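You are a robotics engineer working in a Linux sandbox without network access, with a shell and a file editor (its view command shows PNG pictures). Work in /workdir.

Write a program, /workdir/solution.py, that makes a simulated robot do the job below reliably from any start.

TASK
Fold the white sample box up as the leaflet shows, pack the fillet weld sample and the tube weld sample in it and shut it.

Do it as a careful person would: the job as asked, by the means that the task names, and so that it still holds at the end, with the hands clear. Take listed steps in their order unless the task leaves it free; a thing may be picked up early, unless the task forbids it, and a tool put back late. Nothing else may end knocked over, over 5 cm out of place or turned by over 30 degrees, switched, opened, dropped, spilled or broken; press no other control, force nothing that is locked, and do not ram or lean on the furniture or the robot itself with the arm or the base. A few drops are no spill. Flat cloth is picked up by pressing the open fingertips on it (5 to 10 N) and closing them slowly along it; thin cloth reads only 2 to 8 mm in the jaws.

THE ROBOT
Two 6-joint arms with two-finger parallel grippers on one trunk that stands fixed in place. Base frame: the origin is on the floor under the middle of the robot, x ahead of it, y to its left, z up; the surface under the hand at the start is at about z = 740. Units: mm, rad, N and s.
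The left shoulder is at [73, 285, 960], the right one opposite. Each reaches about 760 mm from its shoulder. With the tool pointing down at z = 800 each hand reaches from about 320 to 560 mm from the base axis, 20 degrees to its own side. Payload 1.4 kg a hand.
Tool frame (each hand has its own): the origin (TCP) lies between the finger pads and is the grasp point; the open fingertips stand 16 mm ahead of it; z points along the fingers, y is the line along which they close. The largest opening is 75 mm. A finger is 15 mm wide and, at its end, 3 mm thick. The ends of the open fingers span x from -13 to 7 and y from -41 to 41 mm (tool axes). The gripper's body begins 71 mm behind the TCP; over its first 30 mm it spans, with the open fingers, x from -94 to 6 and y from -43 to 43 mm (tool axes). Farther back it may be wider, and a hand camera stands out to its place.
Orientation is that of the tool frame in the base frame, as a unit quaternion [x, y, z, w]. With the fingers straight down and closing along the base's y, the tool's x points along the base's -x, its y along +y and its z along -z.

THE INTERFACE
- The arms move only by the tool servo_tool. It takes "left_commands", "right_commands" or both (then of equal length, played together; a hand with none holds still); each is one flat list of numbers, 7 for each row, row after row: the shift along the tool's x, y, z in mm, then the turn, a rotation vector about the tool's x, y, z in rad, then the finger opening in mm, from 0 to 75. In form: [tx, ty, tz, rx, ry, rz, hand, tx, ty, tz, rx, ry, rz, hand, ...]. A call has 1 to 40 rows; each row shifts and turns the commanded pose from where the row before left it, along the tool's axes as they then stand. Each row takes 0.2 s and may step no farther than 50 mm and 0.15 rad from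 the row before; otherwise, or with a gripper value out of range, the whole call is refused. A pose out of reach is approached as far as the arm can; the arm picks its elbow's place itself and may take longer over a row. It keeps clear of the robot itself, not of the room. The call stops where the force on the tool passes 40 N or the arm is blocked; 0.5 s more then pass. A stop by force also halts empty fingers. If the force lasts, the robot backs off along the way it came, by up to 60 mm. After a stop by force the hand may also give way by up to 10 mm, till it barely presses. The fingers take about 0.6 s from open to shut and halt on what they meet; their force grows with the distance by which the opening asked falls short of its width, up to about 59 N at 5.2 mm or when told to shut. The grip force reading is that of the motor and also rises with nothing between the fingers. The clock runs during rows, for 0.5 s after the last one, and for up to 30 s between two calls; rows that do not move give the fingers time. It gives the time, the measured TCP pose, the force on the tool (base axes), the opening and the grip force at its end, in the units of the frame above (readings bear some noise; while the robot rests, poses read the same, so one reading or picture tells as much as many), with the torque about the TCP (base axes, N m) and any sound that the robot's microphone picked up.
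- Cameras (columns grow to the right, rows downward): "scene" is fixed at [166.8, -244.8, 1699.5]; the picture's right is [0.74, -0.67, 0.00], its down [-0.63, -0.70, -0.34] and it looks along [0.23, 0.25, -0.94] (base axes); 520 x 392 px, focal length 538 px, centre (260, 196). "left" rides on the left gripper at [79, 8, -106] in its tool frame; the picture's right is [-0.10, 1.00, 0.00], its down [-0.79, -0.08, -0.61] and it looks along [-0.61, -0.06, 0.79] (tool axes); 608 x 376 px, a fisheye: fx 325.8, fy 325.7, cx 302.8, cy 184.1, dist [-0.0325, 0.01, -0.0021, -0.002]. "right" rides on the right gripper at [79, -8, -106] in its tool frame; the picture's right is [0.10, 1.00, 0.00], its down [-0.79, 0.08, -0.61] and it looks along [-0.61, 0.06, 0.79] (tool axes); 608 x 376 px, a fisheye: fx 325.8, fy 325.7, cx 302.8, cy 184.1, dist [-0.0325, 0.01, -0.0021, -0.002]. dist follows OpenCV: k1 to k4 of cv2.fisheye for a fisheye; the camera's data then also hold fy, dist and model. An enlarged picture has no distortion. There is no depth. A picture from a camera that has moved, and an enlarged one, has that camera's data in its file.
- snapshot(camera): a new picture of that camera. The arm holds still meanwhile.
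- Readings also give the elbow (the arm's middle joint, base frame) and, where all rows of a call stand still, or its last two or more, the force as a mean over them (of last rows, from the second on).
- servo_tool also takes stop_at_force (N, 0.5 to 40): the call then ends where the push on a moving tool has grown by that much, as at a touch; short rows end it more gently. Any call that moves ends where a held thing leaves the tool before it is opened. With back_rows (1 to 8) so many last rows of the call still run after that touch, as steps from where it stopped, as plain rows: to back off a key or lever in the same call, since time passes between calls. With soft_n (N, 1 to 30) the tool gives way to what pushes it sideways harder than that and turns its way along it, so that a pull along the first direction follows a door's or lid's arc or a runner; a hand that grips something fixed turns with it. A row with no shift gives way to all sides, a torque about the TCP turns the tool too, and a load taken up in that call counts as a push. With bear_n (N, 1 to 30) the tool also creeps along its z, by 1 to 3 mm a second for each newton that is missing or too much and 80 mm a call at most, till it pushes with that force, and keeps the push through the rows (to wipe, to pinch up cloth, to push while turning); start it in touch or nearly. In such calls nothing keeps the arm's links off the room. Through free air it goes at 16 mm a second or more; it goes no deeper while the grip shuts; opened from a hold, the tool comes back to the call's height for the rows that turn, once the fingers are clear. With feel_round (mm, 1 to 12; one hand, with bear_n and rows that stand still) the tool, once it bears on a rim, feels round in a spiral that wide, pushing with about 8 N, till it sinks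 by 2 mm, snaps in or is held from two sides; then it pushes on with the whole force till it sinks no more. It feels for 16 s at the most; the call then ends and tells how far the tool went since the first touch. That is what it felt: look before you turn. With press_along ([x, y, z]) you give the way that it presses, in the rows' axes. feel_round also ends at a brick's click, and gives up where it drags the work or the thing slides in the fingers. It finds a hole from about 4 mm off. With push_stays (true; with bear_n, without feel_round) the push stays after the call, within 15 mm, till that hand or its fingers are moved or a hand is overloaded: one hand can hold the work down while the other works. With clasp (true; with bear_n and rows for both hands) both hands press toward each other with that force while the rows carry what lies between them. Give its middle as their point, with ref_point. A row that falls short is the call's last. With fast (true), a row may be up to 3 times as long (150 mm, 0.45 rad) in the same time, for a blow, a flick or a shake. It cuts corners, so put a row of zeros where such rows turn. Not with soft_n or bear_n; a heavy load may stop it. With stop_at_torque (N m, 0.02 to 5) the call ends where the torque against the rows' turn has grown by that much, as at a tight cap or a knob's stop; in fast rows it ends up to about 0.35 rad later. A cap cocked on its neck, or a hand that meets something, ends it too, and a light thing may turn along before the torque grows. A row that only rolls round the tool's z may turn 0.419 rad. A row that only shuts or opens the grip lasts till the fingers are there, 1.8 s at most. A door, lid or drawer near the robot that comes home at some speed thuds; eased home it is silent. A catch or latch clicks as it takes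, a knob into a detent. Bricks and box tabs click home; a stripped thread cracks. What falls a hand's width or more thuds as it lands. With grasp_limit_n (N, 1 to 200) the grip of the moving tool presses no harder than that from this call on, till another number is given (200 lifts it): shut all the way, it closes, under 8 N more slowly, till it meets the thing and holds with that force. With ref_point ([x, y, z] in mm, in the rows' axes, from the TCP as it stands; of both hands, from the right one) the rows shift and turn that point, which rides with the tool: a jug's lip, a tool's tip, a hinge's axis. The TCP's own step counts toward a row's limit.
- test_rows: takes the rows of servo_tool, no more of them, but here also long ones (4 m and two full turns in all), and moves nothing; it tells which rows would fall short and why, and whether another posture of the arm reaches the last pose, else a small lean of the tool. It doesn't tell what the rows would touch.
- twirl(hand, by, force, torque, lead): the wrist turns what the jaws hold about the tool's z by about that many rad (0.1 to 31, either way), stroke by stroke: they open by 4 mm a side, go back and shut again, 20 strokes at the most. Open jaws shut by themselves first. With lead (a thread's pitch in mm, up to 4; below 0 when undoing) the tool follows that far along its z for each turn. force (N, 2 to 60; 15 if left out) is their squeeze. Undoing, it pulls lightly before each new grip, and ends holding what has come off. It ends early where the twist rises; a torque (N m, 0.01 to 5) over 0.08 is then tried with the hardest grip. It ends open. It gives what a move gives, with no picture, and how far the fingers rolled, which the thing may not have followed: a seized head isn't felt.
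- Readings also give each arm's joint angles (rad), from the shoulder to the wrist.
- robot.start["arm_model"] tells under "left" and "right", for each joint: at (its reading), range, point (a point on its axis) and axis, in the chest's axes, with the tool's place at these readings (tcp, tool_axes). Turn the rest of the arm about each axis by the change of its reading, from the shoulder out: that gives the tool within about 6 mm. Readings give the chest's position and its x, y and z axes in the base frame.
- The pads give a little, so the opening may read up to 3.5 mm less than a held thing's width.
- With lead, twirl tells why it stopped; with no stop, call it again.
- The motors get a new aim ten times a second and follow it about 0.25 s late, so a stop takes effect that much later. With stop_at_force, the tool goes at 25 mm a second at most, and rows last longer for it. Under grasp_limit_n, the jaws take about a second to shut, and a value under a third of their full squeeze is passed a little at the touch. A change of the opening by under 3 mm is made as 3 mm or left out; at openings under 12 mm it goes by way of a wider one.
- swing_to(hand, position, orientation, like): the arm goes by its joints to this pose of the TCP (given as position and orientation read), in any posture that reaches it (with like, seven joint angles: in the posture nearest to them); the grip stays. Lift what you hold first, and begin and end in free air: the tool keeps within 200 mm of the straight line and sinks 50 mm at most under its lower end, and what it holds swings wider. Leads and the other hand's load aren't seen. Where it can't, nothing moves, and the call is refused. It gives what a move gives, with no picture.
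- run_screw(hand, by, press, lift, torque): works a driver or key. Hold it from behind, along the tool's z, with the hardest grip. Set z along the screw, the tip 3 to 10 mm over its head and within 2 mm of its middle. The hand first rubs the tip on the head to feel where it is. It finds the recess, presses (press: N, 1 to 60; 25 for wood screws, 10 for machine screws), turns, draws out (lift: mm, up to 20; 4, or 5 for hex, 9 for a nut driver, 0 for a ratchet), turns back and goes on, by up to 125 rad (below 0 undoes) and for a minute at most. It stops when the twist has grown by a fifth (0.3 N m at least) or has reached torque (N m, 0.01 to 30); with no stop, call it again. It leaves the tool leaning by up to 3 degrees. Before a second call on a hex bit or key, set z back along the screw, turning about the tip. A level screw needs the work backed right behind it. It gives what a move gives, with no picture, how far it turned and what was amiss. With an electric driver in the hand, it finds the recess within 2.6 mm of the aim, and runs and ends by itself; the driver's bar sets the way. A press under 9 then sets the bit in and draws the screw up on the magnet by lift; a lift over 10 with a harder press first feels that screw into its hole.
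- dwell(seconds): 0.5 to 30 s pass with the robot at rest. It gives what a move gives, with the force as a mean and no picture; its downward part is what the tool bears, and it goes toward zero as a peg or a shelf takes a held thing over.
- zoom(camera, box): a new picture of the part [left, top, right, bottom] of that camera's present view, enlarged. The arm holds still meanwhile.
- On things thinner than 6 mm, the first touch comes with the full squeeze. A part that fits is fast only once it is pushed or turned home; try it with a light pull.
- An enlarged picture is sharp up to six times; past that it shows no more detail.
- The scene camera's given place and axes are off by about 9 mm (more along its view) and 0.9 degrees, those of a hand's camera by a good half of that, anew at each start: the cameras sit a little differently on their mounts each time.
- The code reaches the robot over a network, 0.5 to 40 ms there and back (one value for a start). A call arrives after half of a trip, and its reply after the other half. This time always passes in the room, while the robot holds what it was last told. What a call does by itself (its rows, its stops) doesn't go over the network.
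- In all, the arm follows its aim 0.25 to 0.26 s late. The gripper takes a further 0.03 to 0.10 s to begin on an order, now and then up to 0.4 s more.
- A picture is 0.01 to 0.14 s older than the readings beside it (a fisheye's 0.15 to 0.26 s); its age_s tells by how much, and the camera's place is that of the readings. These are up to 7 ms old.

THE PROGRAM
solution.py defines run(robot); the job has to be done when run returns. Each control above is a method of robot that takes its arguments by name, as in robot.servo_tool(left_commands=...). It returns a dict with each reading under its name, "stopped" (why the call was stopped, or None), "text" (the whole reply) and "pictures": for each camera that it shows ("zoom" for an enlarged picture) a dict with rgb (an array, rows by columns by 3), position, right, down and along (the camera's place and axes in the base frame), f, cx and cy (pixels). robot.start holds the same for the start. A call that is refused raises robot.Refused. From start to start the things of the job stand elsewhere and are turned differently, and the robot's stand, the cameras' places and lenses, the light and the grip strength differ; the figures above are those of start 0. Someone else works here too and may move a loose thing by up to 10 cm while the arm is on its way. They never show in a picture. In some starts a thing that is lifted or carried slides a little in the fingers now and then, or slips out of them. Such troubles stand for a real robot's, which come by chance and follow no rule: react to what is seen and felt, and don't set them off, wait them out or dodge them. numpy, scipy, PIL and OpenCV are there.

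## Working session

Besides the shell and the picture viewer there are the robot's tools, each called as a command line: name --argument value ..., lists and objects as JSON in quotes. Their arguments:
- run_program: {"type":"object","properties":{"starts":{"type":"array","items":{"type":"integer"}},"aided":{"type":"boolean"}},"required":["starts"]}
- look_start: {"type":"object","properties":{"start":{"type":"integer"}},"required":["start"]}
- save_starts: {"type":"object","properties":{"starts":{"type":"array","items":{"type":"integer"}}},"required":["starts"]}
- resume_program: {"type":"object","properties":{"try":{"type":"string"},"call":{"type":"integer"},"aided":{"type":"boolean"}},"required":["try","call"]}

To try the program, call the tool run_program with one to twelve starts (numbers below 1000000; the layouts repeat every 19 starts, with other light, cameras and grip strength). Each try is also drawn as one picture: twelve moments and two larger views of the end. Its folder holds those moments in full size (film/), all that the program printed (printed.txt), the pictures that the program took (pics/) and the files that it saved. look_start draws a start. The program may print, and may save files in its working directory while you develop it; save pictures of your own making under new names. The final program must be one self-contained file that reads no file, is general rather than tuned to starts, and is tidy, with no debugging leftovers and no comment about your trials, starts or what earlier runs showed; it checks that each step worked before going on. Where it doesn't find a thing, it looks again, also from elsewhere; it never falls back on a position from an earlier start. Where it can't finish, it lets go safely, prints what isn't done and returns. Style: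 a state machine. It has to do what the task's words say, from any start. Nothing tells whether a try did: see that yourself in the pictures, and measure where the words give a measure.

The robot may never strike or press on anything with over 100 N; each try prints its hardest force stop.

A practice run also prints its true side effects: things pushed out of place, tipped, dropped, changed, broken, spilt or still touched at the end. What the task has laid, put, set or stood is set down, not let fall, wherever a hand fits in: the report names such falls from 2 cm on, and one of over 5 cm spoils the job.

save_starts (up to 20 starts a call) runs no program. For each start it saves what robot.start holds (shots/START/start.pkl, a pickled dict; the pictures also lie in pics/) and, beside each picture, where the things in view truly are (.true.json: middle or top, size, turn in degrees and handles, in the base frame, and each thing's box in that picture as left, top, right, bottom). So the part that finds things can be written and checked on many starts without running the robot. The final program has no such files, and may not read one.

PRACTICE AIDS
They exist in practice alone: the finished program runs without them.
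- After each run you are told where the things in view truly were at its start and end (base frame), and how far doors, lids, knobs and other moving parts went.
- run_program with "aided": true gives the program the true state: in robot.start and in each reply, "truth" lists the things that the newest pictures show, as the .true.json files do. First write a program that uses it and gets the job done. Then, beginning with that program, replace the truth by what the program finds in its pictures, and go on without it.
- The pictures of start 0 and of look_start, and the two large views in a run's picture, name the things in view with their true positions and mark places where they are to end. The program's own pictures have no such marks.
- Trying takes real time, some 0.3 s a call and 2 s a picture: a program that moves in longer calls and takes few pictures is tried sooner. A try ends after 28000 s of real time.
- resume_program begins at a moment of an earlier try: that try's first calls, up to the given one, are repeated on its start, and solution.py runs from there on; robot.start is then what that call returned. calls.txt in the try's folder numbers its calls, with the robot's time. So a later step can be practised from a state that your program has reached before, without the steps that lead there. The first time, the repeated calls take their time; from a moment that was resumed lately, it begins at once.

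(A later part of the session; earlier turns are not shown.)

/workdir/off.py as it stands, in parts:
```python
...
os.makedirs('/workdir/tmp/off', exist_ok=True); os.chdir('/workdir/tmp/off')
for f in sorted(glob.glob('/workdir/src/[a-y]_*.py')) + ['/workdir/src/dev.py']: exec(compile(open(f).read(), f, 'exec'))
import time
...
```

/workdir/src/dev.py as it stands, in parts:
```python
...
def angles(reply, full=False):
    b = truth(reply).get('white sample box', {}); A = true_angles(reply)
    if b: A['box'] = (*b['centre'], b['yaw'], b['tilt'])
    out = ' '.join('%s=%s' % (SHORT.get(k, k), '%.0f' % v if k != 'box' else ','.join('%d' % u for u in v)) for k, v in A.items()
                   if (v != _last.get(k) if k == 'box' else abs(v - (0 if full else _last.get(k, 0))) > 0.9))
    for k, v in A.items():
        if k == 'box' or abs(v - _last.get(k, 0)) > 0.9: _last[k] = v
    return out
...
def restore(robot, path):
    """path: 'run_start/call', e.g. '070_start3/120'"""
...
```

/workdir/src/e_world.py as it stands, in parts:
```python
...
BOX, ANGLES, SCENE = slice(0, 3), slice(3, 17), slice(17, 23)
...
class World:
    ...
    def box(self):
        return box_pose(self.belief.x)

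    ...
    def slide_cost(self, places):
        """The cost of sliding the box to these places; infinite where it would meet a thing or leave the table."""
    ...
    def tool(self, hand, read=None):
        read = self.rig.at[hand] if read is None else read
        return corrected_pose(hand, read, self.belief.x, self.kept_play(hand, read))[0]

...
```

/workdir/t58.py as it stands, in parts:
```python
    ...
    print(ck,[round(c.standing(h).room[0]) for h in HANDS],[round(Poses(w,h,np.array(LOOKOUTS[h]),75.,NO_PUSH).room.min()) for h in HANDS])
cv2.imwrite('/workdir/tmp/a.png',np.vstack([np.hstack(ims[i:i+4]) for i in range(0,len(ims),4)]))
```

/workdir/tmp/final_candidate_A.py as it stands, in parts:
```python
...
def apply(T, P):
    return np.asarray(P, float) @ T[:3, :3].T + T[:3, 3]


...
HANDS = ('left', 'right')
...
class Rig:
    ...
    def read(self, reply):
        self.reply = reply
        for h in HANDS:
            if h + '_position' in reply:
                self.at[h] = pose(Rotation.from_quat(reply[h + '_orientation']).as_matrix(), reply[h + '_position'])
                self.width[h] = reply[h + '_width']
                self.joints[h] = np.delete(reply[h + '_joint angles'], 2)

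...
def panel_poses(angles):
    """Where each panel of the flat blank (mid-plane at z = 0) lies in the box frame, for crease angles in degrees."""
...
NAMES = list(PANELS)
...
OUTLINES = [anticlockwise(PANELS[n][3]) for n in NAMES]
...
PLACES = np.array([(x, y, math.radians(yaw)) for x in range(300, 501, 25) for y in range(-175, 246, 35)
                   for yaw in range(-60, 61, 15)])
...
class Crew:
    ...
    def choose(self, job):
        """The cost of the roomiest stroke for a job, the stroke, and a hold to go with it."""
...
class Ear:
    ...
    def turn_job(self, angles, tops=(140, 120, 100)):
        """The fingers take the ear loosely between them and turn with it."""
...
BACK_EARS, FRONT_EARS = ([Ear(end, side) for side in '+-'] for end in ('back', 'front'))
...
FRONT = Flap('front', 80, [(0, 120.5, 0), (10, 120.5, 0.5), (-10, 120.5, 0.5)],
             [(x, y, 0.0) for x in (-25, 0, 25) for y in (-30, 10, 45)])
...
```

```bash
cd /workdir && sed -n 286,352p src/g_crew.py; cat src/dev.py; cat exp19.py; cat mk.sh
```

```text
    def shunt(self, place):
        """Slides and turns the box over the table by a standing wall."""
        world, home, best = self.world, self.world.belief.x[BOX].copy(), (np.inf, None)
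        self.release()
        boxes = np.array([box_pose(x) for x in np.linspace(home, place, 2 + int(remoteness(place, home) / 25))])
        for hand, wall in itertools.product(HANDS, self.standing_walls()):
            holds = pinching(world.angles, [wall], (0, 30, -30), 1.0)
            card = self.card(holds.touched)
            for T, cost in zip(holds.T, holds.cost):
                hold = Hold(hand, T, holds.push, holds.opening)
                poses = Poses(world, hand, np.concatenate([boxes @ T, boxes[[0, -1]] @ hold.over()]), hold.opening, NO_PUSH)
                room = poses.room.min()
                if room > 0:
                    room = min(room, poses.pick([0]).gap_to(card, 8)[0], poses.gap_to(world.clutter).min())
                best = min(best, (cost + tightness(room), hold), key=lambda entry: entry[0])
        hold = best[1]
        if hold is None:
            if remoteness(place, home) < 50:
                raise Trouble('no hand can move the box')
            return self.shunt((home + place) / 2)
        if not self.take_hold(hold):
            return
        hand = hold.hand
        held = inv(world.tool(hand)) @ world.box
        self.rig.move(hand, *[Way(world.reading_for(hand, B @ inv(held)), 0.0, -UP, 14) for B in boxes[1:]], rest=2)
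        B = world.tool(hand) @ held
        world.belief.x[BOX] = B[0, 3], B[1, 3], math.atan2(B[1, 0], B[0, 0])
        world.nudged(4.0, 2.0)
        hold.anchor = self.rig.at[hand].copy()
        self.let_go()
        self.inspect(hand)

    def drag(self, place):
        """Slides the flat blank over the table under one hand's fingertips."""
        world, best = self.world, (np.inf, None)
        shift = (place - world.belief.x[BOX]) * [1, 1, 0]
        self.release()
        for hand in HANDS:
            T, poses, cost = self.free_holds(hand, pressing(DRAG_SPOTS, -DRAG_FORCE * UP), self.card())
            for part in (0.5, 1.0):
                later = Poses(world, hand, pose(p=part * shift) @ poses.T, 0.0,
                              -DRAG_FORCE * UP + TABLE_GRIP * DRAG_FORCE * unit(shift))
                poses.room = np.minimum.reduce([poses.room, later.room, later.gap_to(world.clutter)])
            total = cost + tightness(poses.room)
            if len(T) and total.min() < best[0]:
                best = (total.min(), Hold(hand, T[total.argmin()], -DRAG_FORCE * UP, 0.0))
        hold = best[1]
        if hold is None:
            if np.linalg.norm(shift) < 50:
                raise Trouble('no hand can slide the box')
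            return self.drag(place - shift / 2)
        if not self.take_hold(hold):
            return
        hand, start = hold.hand, world.tool(hold.hand)[:3, 3]
        way = world.reading_for(hand, pose(p=shift) @ world.tool(hand))
        pull = DRAG_FORCE * (TABLE_GRIP * unit(shift) - UP)
        self.rig.move(hand, Way(hold.anchor, 0.0, pull), Way(way, 0.0, pull, 12), rest=2)
        lack = np.clip(self.rig.miss(hand) @ unit(shift), 0, 30)
        self.rig.move(hand, Way(way, 0.0, pull + 0.12 * lack * unit(shift)), rest=3)
        hold.anchor = self.rig.at[hand].copy()
        world.belief.x[:2] += (world.tool(hand)[:3, 3] - start)[:2]
        world.nudged(8.0, 5.0)
        self.let_go()
        self.inspect(hand)

    def release(self):


import pickle, time as _time
_f = open('log.txt', 'w')
np.set_printoptions(precision=1, suppress=True, linewidth=200)
X, Y = np.eye(3)[:2]
EARS = BACK_EARS + FRONT_EARS
def log(*a):
    print(*a, file=_f, flush=True)
def truth(reply):
    return {t['name'].replace('white sample box ', ''): t for t in reply.get('truth', [])}
TN={'side+':'right side','side-':'left side','back ear+':'right back ear','back ear-':'left back ear','front ear+':'right front ear','front ear-':'left front ear','front':'front wall','top':'wall top','inner':'inner wall','back':'back wall','lid':'lid','wing+':'right lid wing','wing-':'left lid wing','flap':'lid flap'}
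SHORT={'side+':'S+','side-':'S-','back ear+':'be+','back ear-':'be-','front ear+':'fe+','front ear-':'fe-','front':'F','top':'T','inner':'I','back':'B','lid':'L','wing+':'w+','wing-':'w-','flap':'fl'}
def true_angles(reply):
    th = truth(reply)
    return {k: th[v]['now'] for k, v in TN.items() if v in th}
_last = {}
def angles(reply, full=False):
    b = truth(reply).get('white sample box', {}); A = true_angles(reply)
    if b: A['box'] = (*b['centre'], b['yaw'], b['tilt'])
    out = ' '.join('%s=%s' % (SHORT.get(k, k), '%.0f' % v if k != 'box' else ','.join('%d' % u for u in v)) for k, v in A.items()
                   if (v != _last.get(k) if k == 'box' else abs(v - (0 if full else _last.get(k, 0))) > 0.9))
    for k, v in A.items():
        if k == 'box' or abs(v - _last.get(k, 0)) > 0.9: _last[k] = v
    return out
def state_of(w):
    d = {k: v for k, v in w.__dict__.items() if k not in ('rig', 'views', 'belief', 'table', 'loose', 'packed')}
    d.update(belief=dict(w.belief.__dict__), table=dict(w.table.__dict__), loose=[(KINDS.index(s.kind), s.T, s.score) for s in w.loose], packed=[(KINDS.index(s.kind), s.T) for s in w.packed])
    return copy.deepcopy(d)
def set_state(w, d):
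    d = copy.deepcopy(d); w.belief.__dict__.update(d.pop('belief')); w.table.__dict__.update(d.pop('table', {}))
    for k in ('loose', 'packed'): d[k] = [Sample(KINDS[i], *T) for i, *T in d[k]]
    d.pop('fixed', 0); w.__dict__.update(d)
def errors(w, reply):
    b = truth(reply).get('white sample box')
    e = {k: w.angles[k] - v for k, v in true_angles(reply).items()}
    return ('err %s' % (w.belief.x[:3] * [1, 1, 57.3] - [*b['centre'][:2], b['yaw']]).round().astype(int) if b else 'box %s' % (w.belief.x[:3] * [1, 1, 57.3]).round()) + ''.join(
        ' %s%+.0f' % (SHORT[k], v) for k, v in e.items() if abs(v) > 2.5 and w.doubt(k) < 2.5) + ''.join(' %s?' % SHORT[k] for k in w.unclear)
_look = World.look
def _l(w, name):
    rig = w.rig; before = state_of(w); before.pop('table'); snap = rig.snap; got = []
    rig.snap = lambda n: got.append(snap(n)) or got[0]
    t = _time.process_time()
    try: ok = _look(w, name)
    finally: del rig.snap
    pickle.dump(dict(cam=name, pic=got[0], at=dict(rig.at), width=dict(rig.width), truth=truth(rig.reply), state=before), open('d%03d_%s.pkl' % (rig.robot.n, name), 'wb'))
    log('  look', rig.robot.n, name[0], ('%.2f/%d' % (w.belief.share, w.belief.seen.sum()) if ok else 'FAIL'), errors(w, rig.reply), '%.0fs' % (_time.process_time() - t) * (_time.process_time() - t > 3))
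    return ok
CHECK = [False]
World.look = _l
_spot = World.spot
def _sp(w, name, survey=False):
    found = _spot(w, name, survey); th = {n: t for n, t in truth(w.rig.reply).items() if 'weld sample' in n}; out = ''
    for s in found:
        n = min(th, key=lambda n: np.linalg.norm(th[n]['centre'][:2] - s.T[:2, 3]), default=None)
        out += ' %s/%s %s %.0f' % (s.kind.name[:3], n[:3], (s.T[:2, 3] - th[n]['centre'][:2]).round().astype(int), (math.degrees(math.atan2(s.T[1, 0], s.T[0, 0])) - th[n]['yaw'] + 90) % 180 - 90) if n else ' %s %s' % (s.kind.name[:3], s.T[:2, 3].round())
    if found: log('  look   spot', out, '| loose', len(w.loose))
    return found
World.spot = _sp
def felt(self, hand):
    """The force that the fingertips put on the world, from how far the joints are held off their command."""
    q = joints_for(hand, self.at[hand])[0]
    off = wrap(joints_for(hand, self.cmd[hand])[0] - q) - self.lead[hand]
    doubt = (LAG_HIGH - LAG_LOW) / 2
    return np.linalg.lstsq(tip_jacobian(hand, q) / (STIFFNESS * doubt)[:, None], off / doubt, rcond=None)[0]


def zoom(self, camera, box):
    self.reply = self.robot.zoom(camera=camera, box=[int(v) for v in box])
    return self.reply['pictures']['zoom']
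Rig.felt, Rig.zoom = felt, zoom
def zoom_at(w, P, half=45):
    c = w.rig.scene_data
    d = np.asarray(P) - c['position']; u = c['cx'] + c['f'] * (d @ c['right']) / (d @ c['along']); v = c['cy'] + c['f'] * (d @ c['down']) / (d @ c['along'])
    half = half * c['f'] / np.linalg.norm(d)
    u = np.clip(u, half, 520 - half); v = np.clip(v, half * .75, 392 - half * .75)
    return w.rig.zoom('scene', [u - half, v - half * .75, u + half, v + half * .75])
def shot(w, P=(0, 0, 30), half=170):
    zoom_at(w, apply(w.box, P), half)
def sync(w):
    for k, v in true_angles(w.rig.reply).items(): w.expect(k, v, 1.0)
class Rec:
    def __init__(self, robot, n=0):
        self.r, self.n, self.start, self.Refused, self.t = robot, n, robot.start, robot.Refused, 0
    def __getattr__(self, name):
        f = getattr(self.r, name)
        def call(**k):
            out = f(**k); self.n += 1; self.t = out.get('time_s', self.t)
            odd = [l for l in out['text'].split('\n') if not l.startswith(('time_s', 'left_', 'right_', 'chest', 'left joints allow', 'right joints allow', 'truth', 'picture', 'stops so far', 'head pan')) and l.strip()]
            if name not in ('snapshot', 'zoom', 'test_rows') and (out.get('stopped') or odd): log('   !! call', self.n, name, out.get('stopped'), '::', ' | '.join(odd)[:300])
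            if name == 'test_rows' and 'would fall short' in out['text']: log('   ?? call', self.n, ' | '.join(l for l in out['text'].split('\n') if 'short' in l)[:260])
            return out
        return call
def key_of(state):
    return (state[0].__name__,) + tuple(getattr(t, 'name', None) or t.crease for t in state[1:])
def ckpt(task, name=None):
    c, w, rig = task.crew, task.world, task.rig
    d = dict(n=rig.robot.n, rig={k: v for k, v in rig.__dict__.items() if k not in ('robot', 'reply')}, hold=c.hold and vars(c.hold), crew=(c.worker, c.worked), made=c.made, w=state_of(w),
             views={n: (dict(vars(v.cam)), v.read) for n, v in w.views.items()}, task={k: v for k, v in vars(task).items() if k not in ('crew', 'world', 'rig', 'tries', 'put_off', 'in_the_way')}, tries={key_of(k): v for k, v in task.tries.items()})
    pickle.dump(d, open('ck_%s.pkl' % (name or rig.robot.n), 'wb'))
def restore(robot, path):
    """path: 'run_start/call', e.g. '070_start3/120'"""
    import glob
    run, name = path.split('/')
    d = pickle.load(open(glob.glob('/workdir/runs/%s*/ck_%s.pkl' % (run, name))[0], 'rb'))
    rig = Rig.__new__(Rig); rig.__dict__.update(d['rig']); rig.robot = Rec(robot, d['n']); rig.reply = robot.start
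    w = World(rig); set_state(w, d['w']); c = Crew(w); c.worker, c.worked = d['crew']; c.made.update({k: v for k, v in d.get('made', {}).items() if isinstance(k, str)}); task = Task(c); vars(task).update(d['task'])
    for n, (cam, read) in d['views'].items():
        k = Camera.__new__(Camera); vars(k).update(cam); w.views[n] = View(n, k, read)
    things = {getattr(t, 'name', None) or t.crease: t for t in EARS + SIDES + WINGS + [FRONT, TUCK]}
    for k, v in d['tries'].items():
        if hasattr(task, k[0]): task.tries[(getattr(task, k[0]),) + tuple(things[n] for n in k[1:])] = v
    if d['hold']: c.hold = Hold(None, None, -23.0 * UP, 0.0); c.hold.__dict__.update(d['hold'])
    return task, c, w, rig
def begin(robot):
    rig = Rig(Rec(robot)); rig.scene_data = {k: v for k, v in robot.start['pictures']['scene'].items() if k != 'rgb'}; w = World(rig); c = Crew(w)
    return Task(c), c, w, rig
def tip(w, h, tag='', finger=0):
    rig = w.rig; R = w.box[:3, :3]
    log(tag, h[0], 'tip', apply(inv(w.box) @ w.tool(h), TIP + [0, finger * rig.width[h] / 2, -.5]), 'w %.0f' % rig.width[h], 'miss', (rig.miss(h) @ R).round().astype(int), 'felt', (rig.felt(h) @ R).round().astype(int), '|', angles(rig.reply))
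def tell(c, s):
    T = s.ways[2].T; h = c.hold
    return '%s z%s x%s ' % (s.hand[0], (T[:3, 2] * 10).round().astype(int), (T[:3, 0] * 10).round().astype(int)) + ('hold %s z%s' % (apply(h.T, TIP)[:2].round().astype(int), (h.T[:3, 2] * 10).round().astype(int)) if h else '')
def guard(f):
    def run(robot):
        try: f(robot)
        except Exception:
            import traceback; log(traceback.format_exc()[-700:])
    return run
def wrap_method(cls, name, before=None, after=None):
    f = getattr(cls, name)
    def g(self, *a, **k):
        if before: before(self, *a)
        r = f(self, *a, **k)
        if after: after(self, r, *a)
        return r
    setattr(cls, name, g)
VERBOSE, LOUD = [False], set()
wrap_method(World, 'sticks_out', None, lambda w, r, *a: log('   leans', r))
wrap_method(Crew, 'drag', lambda c, p: log(' DRAG', p * [1, 1, 57.3]), lambda c, r, p: log('  ->', angles(c.rig.reply)))
wrap_method(Crew, 'shunt', lambda c, p: log(' SHUNT', p * [1, 1, 57.3]), lambda c, r, p: log('  ->', angles(c.rig.reply)))
wrap_method(Crew, 'perform', None, lambda c, r, h, ways: VERBOSE[0] and tip(c.world, h, '   .'))
wrap_method(Crew, 'together', None, lambda c, r, ways: VERBOSE[0] and [tip(c.world, h, '   &') for h in ways])
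_prepare = Crew.prepare
def _pr(self, job):
    v, VERBOSE[0] = VERBOSE[0], False
    s = _prepare(self, job); log(' job', self.rig.robot.n, tell(self, s), 'margin %d' % job.margin * (job.margin > 0)); VERBOSE[0] = v
    return s
Crew.prepare = _pr
def _step(self, action, *things):
    name = action.__name__
    if name != 'inspect':
        ckpt(self); log('STATE', self.rig.robot.n, 't%d cpu%d' % (self.rig.robot.t, _time.process_time()), *key_of((action, *things)))
    VERBOSE[0] = name in LOUD or 'all' in LOUD; CHECK[0] = name == 'check_front'
    try: action(*things)
    except Trouble as t:
        log(' TROUBLE', self.rig.robot.n, t); raise
    except Exception:
        import traceback; log(' TROUBLE BUG', self.rig.robot.n, traceback.format_exc()[-900:]); raise
    finally: VERBOSE[0] = False
    if name in ('inspect', 'shut_lid', 'check_front'):
        w = self.world
        log('  =', angles(self.rig.reply) if 'truth' in self.rig.reply else '', '| est', ' '.join('%s=%.0f' % (SHORT[k], v) for k, v in w.angles.items() if abs(v - _est.get(k, 0)) > 2)); _est.update(w.angles)
_est = {}
import functools
_depth = [0]
def _logged(f):
    @functools.wraps(f)
    def g(self, *things):
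        if _depth[0]: return f(self, *things)
        _depth[0] += 1
        try: _step(self, functools.wraps(f)(lambda *t: f(self, *t)), *things)
        finally: _depth[0] -= 1
    return g
for _n in 'survey inspect fold fold_side square spread nudge turn_ear squash_ear roll_front check_front pack raise_lid shut_lid check_lid'.split(): setattr(Task, _n, _logged(getattr(Task, _n)))
Task.step = lambda self, action, *things: action(*things)

def pad(c, h, way):
    return '%s' % (-c.lack(h, way)).round().astype(int)
wrap_method(Crew, 'creep', lambda c, h, way: log('   touch %.1f' % (apply(way.T, TIP)[2] - c.lack(h, way)[2]), 'off', pad(c, h, way)), lambda c, r, h, way: log('   crept', pad(c, h, way)))
_climb = Crew.climb
def _cl(crew, hand, ways):
    a = pad(crew, hand, ways[0]), angles(crew.rig.reply); n = crew.rig.robot.n; ok = _climb(crew, hand, ways)
    log('   under:', *a, '| rise', crew.rig.robot.n - n, pad(crew, hand, ways[-1]), angles(crew.rig.reply), 'SLIP' * (not ok)); return ok
Crew.climb = _cl
def take_round(crew, hand, rise, up, press, back):
    if not crew.climb(hand, rise): return give_up(crew, hand, rise[-1])
    crew.perform(hand, up); n = crew.rig.robot.n
    if press: crew.press(hand, press, heading(*up[-2:]))
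    log('   top', pad(crew, hand, up[-1]) if up else '', 'presses %d' % (crew.rig.robot.n - n) * bool(press), angles(crew.rig.reply)); crew.perform(hand, back)
    return True

def stepwise(c, cam='scene'):
    """play every stop on its own and log it"""
    perform = Crew.perform
    def one(self, h, ways, **k):
        if not VERBOSE[0]: return perform(self, h, ways, **k)
        for way in ways:
            VERBOSE[0] = False; perform(self, h, [way], **k); VERBOSE[0] = True
            log('   .', h[0], apply(inv(self.world.box) @ self.world.tool(h), TIP).round().astype(int), 'off', pad(self, h, way), 'push', way.push.round(), angles(self.rig.reply))
    Crew.perform = one
    prepare = Crew.prepare
    def pr(self, job):
        s = prepare(self, job); self.rig.snap(cam); log('   sees', angles(self.rig.reply, True)); return s
    Crew.prepare = pr


def run(robot):
    LOUD.add('shut_lid')
    task, c, w, rig = begin(robot)
    why = task.run()
    ckpt(task, 'end')
    c.retire()
    log('END t%d cpu%d' % (rig.robot.t, _time.process_time()), why, angles(rig.reply, True))
#!/bin/bash
cd /workdir; cat src/[a-y]_*.py src/dev.py "$@" > solution.py; echo "run = guard(run)" >> solution.py; python3 -c "import ast;ast.parse(open('solution.py').read())"
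```

```bash
cd /workdir && ls runs/149_start103 | head -20; ls runs/149_start103/pics | tail -5; ls runs/149_start103/pics | wc -l; head -165 runs/149_start103/calls.txt | awk '{printf "%s:%s:%s ", $1,$2,substr($4,1,4)}'
```

```text
calls.txt
film
film.png
pics
printed.txt
solution.py
246_left.png
255_left.json
255_left.png
261_left.json
261_left.png
86
1:0.1:test 2:2.4:serv 3:2.4:test 4:5.0:serv 5:5.0:snap 6:5.4:test 7:6.8:serv 8:6.8:snap 9:7.5:test 10:9.8:serv 11:9.9:snap 12:10.1:test 13:12.0:serv 14:12.0:snap 15:12.4:test 16:14.8:serv 17:14.8:snap 18:14.9:snap 19:15.1:test 20:17.7:serv 21:17.7:test 22:19.1:serv 23:19.1:snap 24:19.3:test 25:21.6:serv 26:21.7:snap 27:22.0:test 28:23.9:serv 29:24.0:snap 30:24.4:test 31:28.4:serv 32:28.4:snap 33:28.5:snap 34:28.7:test 35:32.9:serv 36:38.3:test 37:42.2:serv 38:42.2:snap 39:44.5:serv 40:45.6:serv 41:47.8:serv 42:49.1:serv 43:52.2:serv 44:52.3:snap 45:56.1:test 46:60.1:serv 47:60.1:test 48:64.1:serv 49:64.2:snap 50:66.2:serv 51:68.5:serv 52:68.6:test 53:72.3:serv 54:72.3:snap 55:72.5:test 56:74.1:serv 57:75.0:serv 58:76.0:serv 59:77.1:serv 60:78.3:serv 61:79.4:serv 62:80.8:serv 63:81.9:serv 64:83.1:serv 65:84.2:serv 66:85.4:serv 67:86.5:serv 68:87.9:serv 69:89.2:serv 70:90.4:serv 71:91.3:serv 72:92.7:serv 73:93.8:serv 74:96.6:serv 75:98.1:serv 76:99.7:serv 77:103.9:serv 78:103.9:snap 79:104.7:test 80:106.8:serv 81:106.9:snap 82:136.9:test 83:140.7:serv 84:140.7:test 85:145.7:serv 86:175.7:test 87:179.3:serv 88:179.3:test 89:183.3:serv 90:183.3:snap 91:187.5:serv 92:188.5:serv 93:191.0:serv 94:194.0:serv 95:194.0:snap 96:199.8:test 97:203.5:serv 98:203.6:test 99:208.2:serv 100:208.2:snap 101:210.2:serv 102:212.6:serv 103:212.6:test 104:216.0:serv 105:216.0:snap 106:216.2:test 107:217.8:serv 108:218.7:serv 109:219.7:serv 110:220.6:serv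 111:221.8:serv 112:222.9:serv 113:224.1:serv 114:225.2:serv 115:226.4:serv 116:227.5:serv 117:228.7:serv 118:229.8:serv 119:231.1:serv 120:232.4:serv 121:233.4:serv 122:234.7:serv 123:235.9:serv 124:237.0:serv 125:238.2:serv 126:240.9:serv 127:242.5:serv 128:244.0:serv 129:245.6:serv 130:250.2:serv 131:250.2:snap 132:251.0:test 133:252.7:serv 134:252.8:snap 135:253.3:test 136:255.4:serv 137:255.5:snap 138:261.1:test 139:264.0:serv 140:268.4:serv 141:268.8:test 142:273.3:serv 143:273.4:test 144:277.1:serv 145:277.2:snap 146:280.7:serv 147:281.6:serv 148:283.8:serv 149:287.5:serv 150:287.6:snap 151:288.1:test 152:291.3:serv 153:291.3:test 154:294.9:serv 155:294.9:snap 156:297.0:serv 157:299.3:serv 158:299.4:test 159:303.7:serv 160:303.8:snap 161:304.0:test 162:312.6:serv 163:314.8:serv 164:314.8:snap 165:315.6:test 
```

```bash
cd /workdir && ./mk.sh exp19.py && ls runs/149_start103/pics | tr '\n' ' '
```

```text
000_left.json 000_left.png 000_right.json 000_right.png 000_scene.json 000_scene.png 005_scene.json 005_scene.png 008_left.json 008_left.png 011_left.json 011_left.png 015_left.json 015_left.png 018_left.json 018_left.png 019_scene.json 019_scene.png 024_right.json 024_right.png 028_right.json 028_right.png 031_right.json 031_right.png 035_right.json 035_right.png 036_scene.json 036_scene.png 042_left.json 042_left.png 050_left.json 050_left.png 056_right.json 056_right.png 063_left.json 063_left.png 092_left.json 092_left.png 095_left.json 095_left.png 107_left.json 107_left.png 113_left.json 113_left.png 119_right.json 119_right.png 125_left.json 125_left.png 154_left.json 154_left.png 157_left.json 157_left.png 160_left.json 160_left.png 169_left.json 169_left.png 175_left.json 175_left.png 180_right.json 180_right.png 186_left.json 186_left.png 191_left.json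 191_left.png 194_left.json 194_left.png 204_left.json 204_left.png 212_left.json 212_left.png 218_left.json 218_left.png 223_right.json 223_right.png 229_left.json 229_left.png 233_left.json 233_left.png 237_left.json 237_left.png 246_left.json 246_left.png 255_left.json 255_left.png 261_left.json 261_left.png 
```

run_program --starts '[103]' --aided true

```text
start 103: the program ran to its end; ended at 406 s after 236 calls; force stops 0; side effects: none; picture: runs/150_start103/film.png
truly, at the start (base frame, mm): white sample box middle [445.0, 154.0, 741.0], turned -10.0 degrees; fillet weld sample middle [326.0, -121.0, 749.0], turned 7.0 degrees; white sample box inside top [446.0, 156.0, 743.0], turned -10.0 degrees; tube weld sample middle [582.0, -92.0, 751.0], turned -48.0 degrees; white sample box inner wall middle [415.0, -18.0, 741.0], turned to -0.0 degrees (shut 90.0, open 0.0); large ball finial middle [446.0, 620.0, 766.0], turned -90.0 degrees; white sample box wall top middle [421.0, 13.0, 741.0], turned to -0.0 degrees (shut 90.0, open 0.0); white sample box left front ear middle [323.0, 66.0, 741.0], turned to -0.0 degrees (shut 90.0, open 0.0); white sample box left lid wing middle [390.0, 387.0, 741.0], turned to 0.0 degrees (shut 90.0, open 0.0); white sample box front wall middle [427.0, 45.0, 741.0], turned to -0.0 degrees (shut 90.0, open 0.0); large ball finial middle [446.0, 690.0, 766.0], turned -90.0 degrees; white sample box lid flap middle [500.0, 467.0, 741.0], turned to 0.0 degrees (shut 90.0, open 0.0); small ball finial middle [516.0, 620.0, 760.0], turned -90.0 degrees; small ball finial middle [516.0, 690.0, 760.0], turned -90.0 degrees; white sample box lid middle [483.0, 367.0, 741.0], turned to 0.0 degrees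 (shut 90.0, open 0.0); white sample box right front ear middle [531.0, 30.0, 741.0], turned to -0.0 degrees (shut 90.0, open 0.0)
truly, at the end (base frame, mm): white sample box middle [468.0, 265.0, 742.0], turned -37.0 degrees; fillet weld sample middle [326.0, -121.0, 749.0], turned 7.0 degrees; white sample box inside top [469.0, 266.0, 743.0], turned -37.0 degrees; tube weld sample middle [582.0, -92.0, 751.0], turned -48.0 degrees; white sample box left front ear middle [330.0, 244.0, 769.0], turned to -39.1 degrees (shut 90.0, open 0.0); white sample box left side middle [406.0, 313.0, 771.0], turned to 85.8 degrees (shut 90.0, open 0.0); white sample box left back ear middle [476.0, 356.0, 773.0], turned to 93.5 degrees (shut 90.0, open 0.0); white sample box front wall middle [401.0, 177.0, 742.0], turned to 0.0 degrees (shut 90.0, open 0.0); white sample box wall top middle [381.0, 151.0, 742.0], turned to -0.3 degrees (shut 90.0, open 0.0); white sample box inner wall middle [362.0, 126.0, 742.0], turned to 0.2 degrees (shut 90.0, open 0.0); white sample box right back ear middle [555.0, 295.0, 774.0], turned to 93.6 degrees (shut 90.0, open 0.0); white sample box right side middle [532.0, 216.0, 770.0], turned to 82.8 degrees (shut 90.0, open 0.0); white sample box back wall middle [536.0, 353.0, 742.0], turned to -0.0 degrees (shut 90.0, open 0.0); white sample box right front ear middle [484.0, 125.0, 768.0], turned to -35.7 degrees (shut 90.0, open 0.0); white sample box left lid wing middle [527.0, 497.0, 742.0], turned to 0.1 degrees (shut 90.0, open 0.0); large ball finial middle [446.0, 620.0, 766.0], turned -90.0 degrees
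truly, parts that move: white sample box inner wall turns from 90 (shut) to 0 (open) degrees: -0 at the start, -0 to 0.3 on the way, 0.2 at the end; white sample box wall top turns from 90 (shut) to 0 (open) degrees: -0 at the start, -0.3 to -0 on the way, -0.3 at the end; white sample box left front ear turns from 90 (shut) to 0 (open) degrees: -0 at the start, -77 to -0 on the way, -39.1 at the end; white sample box left lid wing turns from 90 (shut) to 0 (open) degrees: 0 at the start, 0 to 0.1 on the way, 0.1 at the end; white sample box front wall turns from 90 (shut) to 0 (open) degrees: -0 at the start, -0.3 to 0.7 on the way, 0 at the end; white sample box lid flap turns from 90 (shut) to 0 (open) degrees: 0 at the start, 0 to 0 on the way, 0 at the end; white sample box lid turns from 90 (shut) to 0 (open) degrees: 0 at the start, -0.1 to 0.1 on the way, 0 at the end; white sample box right front ear turns from 90 (shut) to 0 (open) degrees: -0 at the start, -73 to -0 on the way, -35.7 at the end
```

```bash
cd /workdir && cp tmp/final_candidate_A.py solution.py; grep -v '  look\|   \. \|   & ' runs/150_start103/log.txt | cut -c1-220 | tail -70; sed -n 1,140p src/e_table.py
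```

```text
STATE 0 t0 cpu0 survey
STATE 35 t32 cpu3 fold_side side+
 TROUBLE 35 no room to work on the side+
STATE 35 t32 cpu3 fold_side side-
 DRAG [409.2 130.5 -10.3]
  -> box=425,141,742,-11,0
 job 55 l z[  2   0 -10] x[-2 10  0] hold [ 35 -60] z[-3  5 -8] 
   touch 3.1 off [-9  0  1]
   crept [ 0 -2  2]
   under: [ 0 -1  1] S-=11 box=425,140,742,-11,0 | rise 7 [-2 -1 -1] S-=82 box=425,140,741,-11,0 
   top [-1 -1  0] presses 2 S-=161 be-=-77 fe-=-77
  = S-=90 be-=-39 fe-=-39 | est S-=89 be-=-39 fe-=-39
STATE 80 t104 cpu12 fold_side side+
 SHUNT [375. 210.   0.]
  -> box=379,204,742,-2,0
 job 104 l z[ -2   0 -10] x[ -2 -10   0] hold [-35 -60] z[  3   0 -10] 
   touch 5.1 off [6 0 1]
   crept [1 0 2]
   under: [0 0 1] S+=13 box=378,204,742,-1,0 | rise 6 [-1  5  3] S+=83 box=375,206,741,1,0 
   top [ 4  4 -7] presses 3 S+=160 be+=-73 fe+=-73
  = S+=89 be+=-36 fe+=-36 | est S+=89 be+=-35 fe+=-36
STATE 135 t198 cpu26 turn_ear back ear+
 SHUNT [375. 210.  30.]
  -> box=377,210,742,30,0
 job 159 l z[ -2  -2 -10] x[ 5  8 -3] hold [ -30 -170] z[  0   0 -10] 
  = S+=84 be+=58 | est S+=85 be+=59
STATE 162 t257 cpu33 squash_ear back ear+
 job 166 l z[  0  -2 -10] x[ 0 10 -2] hold [ -30 -170] z[  0   0 -10] 
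  = S+=83 be+=94 | est S+=83 be+=94
STATE 174 t278 cpu33 turn_ear back ear-
 SHUNT [425. 245.   0.]
  -> box=422,244,742,1,0
 job 198 l z[  2  -2 -10] x[ 6 -8  3] hold [ -30 -170] z[  0   0 -10] 
  = S-=84 be-=68 | est S-=84 be-=69
STATE 201 t339 cpu40 squash_ear back ear-
 job 205 l z[  0   0 -10] x[  0 -10   0] hold [ -30 -170] z[  0   0 -10] 
  = be-=94 | est be-=94
STATE 213 t358 cpu41 turn_ear front ear+
 SHUNT [425. 245. -30.]
  -> box=428,246,742,-29,0
 SHUNT [469.4 265.9 -37.9]
  -> S-=86 box=468,265,742,-37,0
 TROUBLE 236 the arms have no room at the front ear+
STATE 236 t405 cpu66 turn_ear front ear+
 TROUBLE 236 the arms have no room at the front ear+
STATE 236 t405 cpu85 turn_ear front ear+
 TROUBLE 236 the arms have no room at the front ear+
STATE 236 t405 cpu106 turn_ear front ear+
 TROUBLE 236 the arms have no room at the front ear+
STATE 236 t405 cpu126 turn_ear front ear+
 TROUBLE 236 the arms have no room at the front ear+
STATE 236 t405 cpu146 turn_ear front ear+
 TROUBLE 236 the arms have no room at the front ear+
END t405 cpu166 turn ear failed (the arms have no room at the front ear+) S+=83 S-=86 be+=94 be-=94 fe+=-36 fe-=-39


# ---- Seeing the samples and whatever else stands on the table.

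CELL = 10.0
VOXELS = np.stack(np.meshgrid(np.arange(150, 861, CELL), np.arange(-640, 641, CELL), TABLE + np.arange(0, 301, 25),
                              indexing='ij'), -1)


def on_table(x, y, degrees, height=0.0):
    return pose(about(UP, degrees), (x, y, height))


class Kind:
    """A kind of weld sample: its size, the height of the face that shows, how thick and how far up it is at the grip."""

    def __init__(self, name, size, face, thickness, clearance, blots=()):
        self.name, self.size, self.blots = name, np.array(size, float), blots
        self.thickness, self.clearance = thickness, clearance
        self.faces = [CUBE * self.size * [0.5, 0.5, 0] + face * UP]
        self.flanks = [CUBE * [*self.size[:2] / 2, face / 2] + face / 2 * UP]


KINDS = [Kind('fillet weld sample', (80, 40, 18), 3.0, 3.0, 6.0, [CUBE * (40, 3, 7.5) + 10.5 * UP]),
         Kind('tube weld sample', (90, 20, 20), 20.0, 20.0, 4.0)]


class Sample:
    """A weld sample that was seen, with its pose and how well its shape fitted."""

    def __init__(self, kind, T, score=0.0):
        self.kind, self.T, self.score = kind, T, score

    def moved(self, T):
        return Sample(self.kind, T @ self.T)

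    def points(self):
        return apply(self.T, np.array([(x, y, 1.0) for x in np.linspace(-0.5, 0.5, 7) for y in (-0.5, 0, 0.5)]) * self.kind.size)

    def distance(self, other):
        return np.linalg.norm(self.T[:2, 3] - other.T[:2, 3])


def steel_evidence(view, card):
    """Above zero where a picture is as blue as the samples' upper faces, which are bluer than card."""
    on_card = (cv2.dilate(card, np.ones((7, 7))) > 0) & (view.usable > 0)
    card_tone = np.percentile(view.pale[on_card], 65) if on_card.any() else 0.0
    return np.clip((view.pale - np.where(on_card, max(card_tone, 0.4) + 0.1, 0.24)) / 0.08, -1, 1)


def spot_samples(view, C, card, steel):
    """The samples that show in a view."""
    found = []
    _, _, stats, centres = cv2.connectedComponentsWithStats((steel * view.usable > 0).astype(np.uint8))
    for area, centre in zip(stats[1:, 4], centres[1:]):
        ray = C[:3, :3] @ view.cam.rays(centre)
        distance = (TABLE + 10 - C[2, 3]) / min(ray[2], -0.01)
        place = C[:2, 3] + distance * ray[:2]
        mapped = np.all((place > VOXELS[0, 0, 0, :2]) & (place < VOXELS[-1, -1, 0, :2]))
        if ray[2] > -0.35 or not mapped or not 450 < area * distance ** 2 / view.cam.f.prod() / -ray[2] < 5000:
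            continue
        for kind in KINDS:
            best = (0, *place, 0.0)
            for reach, turns, cell in ((26, np.arange(0, 180, 12), 2.0), (6, np.arange(-9, 10, 1.5), 1.0)):
                best = best_places(view, C, steel, kind.faces, np.array(best[1:3]), reach, best[3] + np.radians(turns), cell, 7,
                                   kind.flanks, kind.blots)[0]
            found.append(Sample(kind, pose(p=CARD * sample(card, centre) * UP) @ box_pose(best[1:]), best[0]))
    samples = []
    for new in sorted(found, key=lambda new: -new.score):
        if new.score > 0.6 and all(new.distance(old) > 32 for old in samples):
            samples.append(new)
    return samples


class Table:
    """The table's top and what stands on it: room through which a camera has seen wood is free."""

    def __init__(self):
        self.free = np.zeros(VOXELS.shape[:3], bool)
        self.wood, self.other, self.roomy, self.top, self.taken = np.zeros((5, *VOXELS.shape[:2]), np.uint8)
        self.obstacles, self.walls = np.zeros((0, 3)), (np.zeros((2, 0)), np.zeros(0))

    def carve(self, view, C, known, samples):
        """Takes in a view, in which known marks the box."""
        Q = apply(inv(C), VOXELS)
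        uv, known, square = view.cam.pixels(Q), cv2.dilate(known, np.ones((9, 9))) > 0, np.ones((3, 3))

        def shows(mask, level=slice(None)):
            return (Q[:, :, level, 2] > 40) & (sample(cv2.erode(mask * view.usable, square), uv[:, :, level]) > 0.99)

        free = shows(view.wood | known)
        for thing in samples:
            free[np.linalg.norm(VOXELS[..., :2] - thing.T[:2, 3], axis=-1) < 72] = True
        self.free |= free
        self.roomy |= ndimage.binary_erosion(free[..., 0], square)
        self.wood |= shows(view.wood, 0)
        self.other |= shows(~view.wood & ~known, 0)
        ground = cv2.morphologyEx(self.wood & ~self.other, cv2.MORPH_OPEN, square)
        if ground.any():
            self.top = cv2.fillConvexPoly(0 * ground, cv2.convexHull(cv2.findNonZero(ground)), 1)
        self.taken = cv2.erode(self.top, square, iterations=2) & self.other & ~self.roomy
        footing = cv2.morphologyEx(self.taken * ~self.free[..., 0], cv2.MORPH_OPEN, square)
        blocked = np.logical_and.accumulate(~self.free, -1) & (footing[..., None] > 0)
        skin = blocked & ~ndimage.binary_erosion(blocked, np.ones((5, 5, 1)))
        self.obstacles = VOXELS[::2, ::2][skin[::2, ::2]] + 12 * UP

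    def wall_in(self, places):
        """Takes it that a wall stands along each of the table's edges that has all these places well before it."""
        if self.top.any():
            corners = cv2.approxPolyDP(cv2.convexHull(cv2.findNonZero(self.top)), 2.0, True)[:, 0]
            normals, offsets = half_planes(anticlockwise(VOXELS[corners[:, 1], corners[:, 0], 0, :2]))
            behind = (places[:, :2] @ normals - offsets).min(0) > 40
            self.walls = normals[:, behind], offsets[behind] - CELL

    def wall_gap(self, points):
        return (points[..., :2] @ self.walls[0] - self.walls[1]).min(-1, initial=np.inf)

    def cells(self, points):
        index = np.round((points[..., :2] - VOXELS[0, 0, 0, :2]) / CELL).astype(int)
        return tuple(np.moveaxis(np.clip(index, 0, np.array(self.top.shape) - 1), -1, 0))

    def depth(self, points):
        """How far points are inside the table's edges."""
        return CELL * ndimage.distance_transform_edt(self.top)[self.cells(points)]

    def gap(self, points, samples=()):
        """How far points are from anything that stands on the table, and from these samples."""
        taken = self.taken > 0
        for thing in samples:
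            taken[self.cells(thing.points())] = True
        return CELL * ndimage.distance_transform_edt(~taken)[self.cells(points)]
```

```bash
cd /workdir && sed -n '/def slide_cost/,/^    def [a-z_]*(self/p' src/e_world.py; grep -n 'clutter' src/e_world.py; sed -n '/^class Ear/,/^BACK_EARS/p' src/h_strokes.py; ls t*.py | tr '\n' ' '
```

```text
    def slide_cost(self, places):
        """The cost of sliding the box to these places; infinite where it would meet a thing or leave the table."""
        home, frames = self.belief.x[BOX], panel_poses(self.angles)
        outline = np.vstack([apply(frames[NAMES[k]], [*p, 0.0]) for k, p in zip(EDGE_PANEL[::4], EDGE_PLACE[::4])])
        way = home + np.linspace(0, 1, 6)[:, None, None] * (places - home)
        turned = (outline[:, 0] + 1j * outline[:, 1]) * np.exp(1j * way[..., 2:])
        points = way[..., None, :2] + np.stack([turned.real, turned.imag], -1)
        gap = np.minimum(self.table.gap(points).min(-1), self.table.gap(points[..., outline[:, 2] < 30, :], self.loose).min(-1))
        gap = np.minimum(gap, np.where(outline[:, 2] > 25, points[..., 0] - PLATFORM[1, 0] + 14, np.inf).min(-1))
        depth = self.table.depth(way)
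        free = (gap.min(0) >= np.minimum(gap[0], 14)) & (depth.min(0) >= np.minimum(depth[0], 75))
        return np.where(free, np.maximum(34 - gap[1:].min(0), 0) ** 2 / 50 + np.maximum(120 - depth[-1], 0) ** 2 / 200, np.inf)

    def kept_play(self, hand, read):
118:    def clutter(self):
class Ear:
    """An ear on a standing side wall, and finger poses about its crease."""

    def __init__(self, end, side):
        self.name, self.wall = f'{end} ear{side}', 'side' + side
        self.out = np.array([1.0 if side == '+' else -1.0, 0.0, 0.0])
        self.along = np.array([0.0, 1.0 if end == 'back' else -1.0, 0.0])
        self.sign = dot(cross(self.out, self.along), UP)

    def job(self, strokes, angles, *touched):
        spots = [(x, y, abs(y) / 120) for x in (-30, 30) for y in (-170, -50, 0, 50, 180) if y > -80 or angles['front'] < 10]
        return Job(strokes, pressing(spots), [self.name, *touched], [{self.name: a} for a in (45, 90, 135)])

    def turn_job(self, angles, tops=(140, 120, 100)):
        """The fingers take the ear loosely between them and turn with it."""
        strokes, wall, start = [], angles[self.wall], angles[self.name]
        for hand, finger, (slant, slant_cost), top in itertools.product(HANDS, (1, -1), both_ways((14, 0.5), (28, 2.0)), tops):
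            def way(wall, angle, opening=7.0, strength=0.0, height=36.0, pace=8.0):
                T = panel_poses({self.wall: wall, self.name: angle})[self.name]
                place = (76.5 + height) * self.out + (78.2 + 44) * self.along
                R = about(UP, slant) @ aim(-self.out, finger * UP)
                return Way(T @ finger_at(place, R), opening, T[:3, 2] * strength * EAR_MOMENT / 44, pace)

            back = rest_after(top)
            ways = [way(wall, start, 34, height=80), way(wall, start, 34, pace=12), way(87, start, pace=6)]
            ways += [way(88, a, strength=0.7) for a in np.linspace(start + 12, top, 2 + int((top - start) / 22))]
            ways += [way(88, a, strength=0.3, pace=12) for a in np.linspace(top, back, 4)[1:3]]
            ways += [way(87, back, pace=12), way(87, back, 24), way(87, back, 24, height=80, pace=14)]
            strokes.append(Stroke(hand, slant_cost + (max(tops) - top) / 12, ways))
        return self.job(strokes, angles)

    def squash_job(self, angles):
        """One finger goes round behind the half-turned ear and pinches it flat on its wall, so that it springs back square.

        The finger's leading edge must not hang far over the ear, or it wedges on the ear's top."""
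        strokes, start = [], angles[self.name]
        for hand, R, finger, cost in grips(-self.out, slants=both_ways((12, 0.5), (24, 2.0))):
            overhang = math.degrees(math.asin(R[:, 2] @ self.along)) + 25 * (R[:, 0] @ self.along > 0)
            if overhang > 30:
                continue

            def way(angle, gap=0.0, force=0.0, rise=0.0, pace=8.0, wider=0.0):
                T = panel_poses({self.wall: 90, self.name: angle})[self.name]
                place = apply(T, (76.5 + 33) * self.out + (78.2 + 35) * self.along - CARD / 2 * UP)
                pad = apply(against(place, -T[:3, 2], R, 0.0, finger, gap), TIP)
                opening = min(75.0, np.interp(angle, (100, 115, 150), (99, 92, 82)) + wider - pad @ self.out)
                push = force * T[:3, 2] * (1 if angle < 90 else np.abs(self.along))
                return Way(finger_at(pad + rise * UP, R, opening, finger), opening, push, pace)

            flat = finger_at(74.5 * self.out + 42 * self.along + 34 * UP, R)
            arc = [way(a, force=np.interp(a, (start, 130), (0.3, 1.5))) for a in np.linspace(start, 145, 6)]
            leave = [way(a, gap, pace=10) for a, gap in ((150, 0), (125, 0), (100, 3))]
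            leave += [way(84, 13, 0, rise, 10, 16) for rise in (0, 50)]
            strokes.append(Stroke(hand, cost + max(overhang - 13, 0) / 2,
                                  [way(start, 12, rise=50), way(start, 12, pace=12)] + arc[:2], arc[2:],
                                  [Way(flat, 6.5, pace=4)] + [Way(flat, 6.5)] * 4, leave))
        return self.job(strokes, angles, self.wall)


BACK_EARS, FRONT_EARS = ([Ear(end, side) for side in '+-'] for end in ('back', 'front'))
t1.py t10.py t11.py t12.py t13.py t14.py t15.py t16.py t17.py t18.py t19.py t2.py t20.py t21.py t22.py t3.py t30.py t31.py t32.py t33.py t34.py t35.py t36.py t4.py t40.py t41.py t42.py t43.py t5.py t50.py t51.py t52.py t53.py t54.py t55.py t56.py t57.py t58.py t59.py t6.py t60.py t61.py t62.py t63.py t64.py t65.py t66.py t7.py t70.py t71.py t72.py t8.py t9.py tidy1.py top.py 
```

View /workdir/runs/150_start103/pics/000_scene.png

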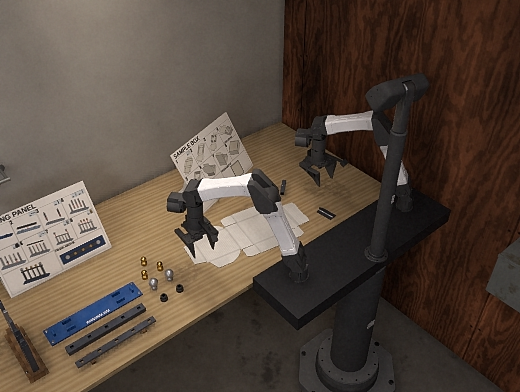

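```bash
cd /workdir && cat t70.py | head -40; cat > t73.py <<'E'
import sys,glob
src=''.join(open(f).read() for f in sorted(glob.glob('/workdir/src/[a-y]_*.py')))+open('/workdir/src/dev.py').read().replace("open('log.txt', 'w')","sys.stdout")
exec(src)
class Fake:
    start={}; Refused=Exception
    def test_rows(self,**k): return {'text':'', 'stopped':None}
task,c,w,rig=restore(Fake(),sys.argv[1])
rig.could_play=lambda *a,**k: True
print('box',w.belief.x[BOX]*[1,1,57.3], {k:round(v) for k,v in w.angles.items() if abs(v)>3})
print('loose',[(s.kind.name,s.T[:2,3].round()) for s in w.loose])
print('walls',w.table.walls)
print('tools',{h:w.tool(h)[:3,3] for h in HANDS})
import matplotlib; matplotlib.use('Agg'); import matplotlib.pyplot as plt
fig,ax=plt.subplots(figsize=(12,8))
t=w.table
img=t.top*1.0+t.taken*2.0
ax.imshow(img[::-1,::-1],extent=(645,-645,145,865),cmap='viridis')
P=w.clutter; ax.scatter(P[:,1],P[:,0],c=P[:,2],s=8,cmap='hot')
frames=panel_poses(w.angles)
for k,n in enumerate(NAMES):
    o=apply(w.box@frames[n],np.column_stack([OUTLINES[k],np.zeros(len(OUTLINES[k]))])); o=np.vstack([o,o[:1]]); ax.plot(o[:,1],o[:,0],'w',lw=.8)
cost=w.slide_cost(PLACES); ok=np.isfinite(cost)
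for p in PLACES[ok]: ax.plot([p[1],p[1]-10*math.cos(p[2])],[p[0],p[0]+10*math.sin(p[2])],'r',lw=.5)
plt.savefig('tmp/a.png',dpi=80,bbox_inches='tight')
job=FRONT_EARS[0].turn_job(w.angles)
print('choose',c.choose(job)[0])
E
python3 t73.py 150_start103/213
```

```text
from pv import *
import re, sys
rows = []
for f in sorted(glob.glob('/workdir/runs/13[56]_start*/log.txt')):
    t = open(f).read(); run = f.split('/')[3]
    m = re.search(r'heard: click(.|\n)*?look (\d+)', t)
    looks = re.findall(r'(?m)^  look (\d+) [lr]', t[m.start():])[:3]
    out = []
    for n in looks:
        d, w = load('%s/d%03d*' % (run, int(n)))
        for k, a in zip(ROLL, LOCKED[:3]): w.expect(k, a, 30.0)
        for s in ('side+', 'side-'): w.bent(s, 4.0)
        ok = w.look(d['cam'])
        tr = d['truth'].get('front wall', {}).get('now', -1)
        out.append('%s %s F=%.0f±%.1f (%.0f)' % (n, 'ok' if ok else 'no', w.angles['front'], w.doubt('front'), tr))
    print(run, ' | '.join(out), flush=True)
box [419.  243.4   0.3] {'side+': 83, 'side-': 84, 'back ear+': 94, 'back ear-': 94, 'front ear+': -36, 'front ear-': -39}
loose [('fillet weld sample', array([ 322., -120.])), ('tube weld sample', array([326., -87.])), ('tube weld sample', array([571., -97.]))]
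walls (array([[ 0. , -0.2, -1. , -0. ],
       [ 1. ,  1. ,  0. , -1. ]]), array([-474.6, -602.6, -870. , -650. ]))
tools {'left': array([339.6, 349.4, 841.1]), 'right': array([384.4,  68.7, 752.7])}Traceback (most recent call last):
  File "/workdir/t73.py", line 13, in <module>
    import matplotlib; matplotlib.use('Agg'); import matplotlib.pyplot as plt
    ^^^^^^^^^^^^^^^^^
ModuleNotFoundError: No module named 'matplotlib'
```

```bash
cd /workdir && python3 - <<'E'
s=open('t73.py').read()
i=s.index('import matplotlib'); j=s.index('job=FRONT')
s=s[:i]+'''
def draw(w,path='/workdir/tmp/a.png'):
    t=w.table; S=0.8
    px=lambda P:np.stack([(645-P[...,1])*S,(865-P[...,0])*S],-1).round().astype(np.int32)
    img=np.zeros(t.top.shape+(3,),np.uint8); img[t.top>0]=(60,110,150); img[t.taken>0]=(30,30,200)
    img=cv2.resize(img[::-1,::-1],None,fx=10*S,fy=10*S,interpolation=cv2.INTER_NEAREST)
    for p in w.clutter: cv2.circle(img,tuple(map(int,px(p))),2,(0,int(min(255,p[2]-740)),255),-1)
    frames=panel_poses(w.angles)
    for k,n in enumerate(NAMES):
        o=apply(w.box@frames[n],np.column_stack([OUTLINES[k],np.zeros(len(OUTLINES[k]))])); cv2.polylines(img,[px(o)],True,(255,255,255))
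    cost=w.slide_cost(PLACES); ok=np.isfinite(cost)
    for p in PLACES[ok]: cv2.line(img,tuple(map(int,px(p))),tuple(map(int,px(p[:2]+12*np.array([math.sin(p[2]),-math.cos(p[2])])))),(0,255,0))
    cv2.imwrite(path,img)
draw(w)
'''+s[j:]
open('t73.py','w').write(s)
E
python3 t73.py 150_start103/213; grep 'spot' runs/150_start103/log.txt | head -30
```

```text
box [419.  243.4   0.3] {'side+': 83, 'side-': 84, 'back ear+': 94, 'back ear-': 94, 'front ear+': -36, 'front ear-': -39}
loose [('fillet weld sample', array([ 322., -120.])), ('tube weld sample', array([326., -87.])), ('tube weld sample', array([571., -97.]))]
walls (array([[ 0. , -0.2, -1. , -0. ],
       [ 1. ,  1. ,  0. , -1. ]]), array([-474.6, -602.6, -870. , -650. ]))
tools {'left': array([339.6, 349.4, 841.1]), 'right': array([384.4,  68.7, 752.7])}
choose inf
  look   spot  fil/fil [23  7] 4 tub/tub [16 22] 4 | loose 2
  look   spot  fil/fil [6 7] 0 | loose 2
  look   spot  tub/tub [ 3 13] 2 | loose 2
  look   spot  fil/fil [10 -3] 6 | loose 2
  look   spot  fil/fil [-2  3] 0 | loose 2
  look   spot  tub/tub [-11  -4] 2 fil/fil [-6  0] -1 | loose 2
  look   spot  tub/tub [-11  -5] 0 tub/tub [236   0] 60 | loose 2
  look   spot  fil/fil [-4  1] -1 tub/fil [ 0 34] 28 | loose 3
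```

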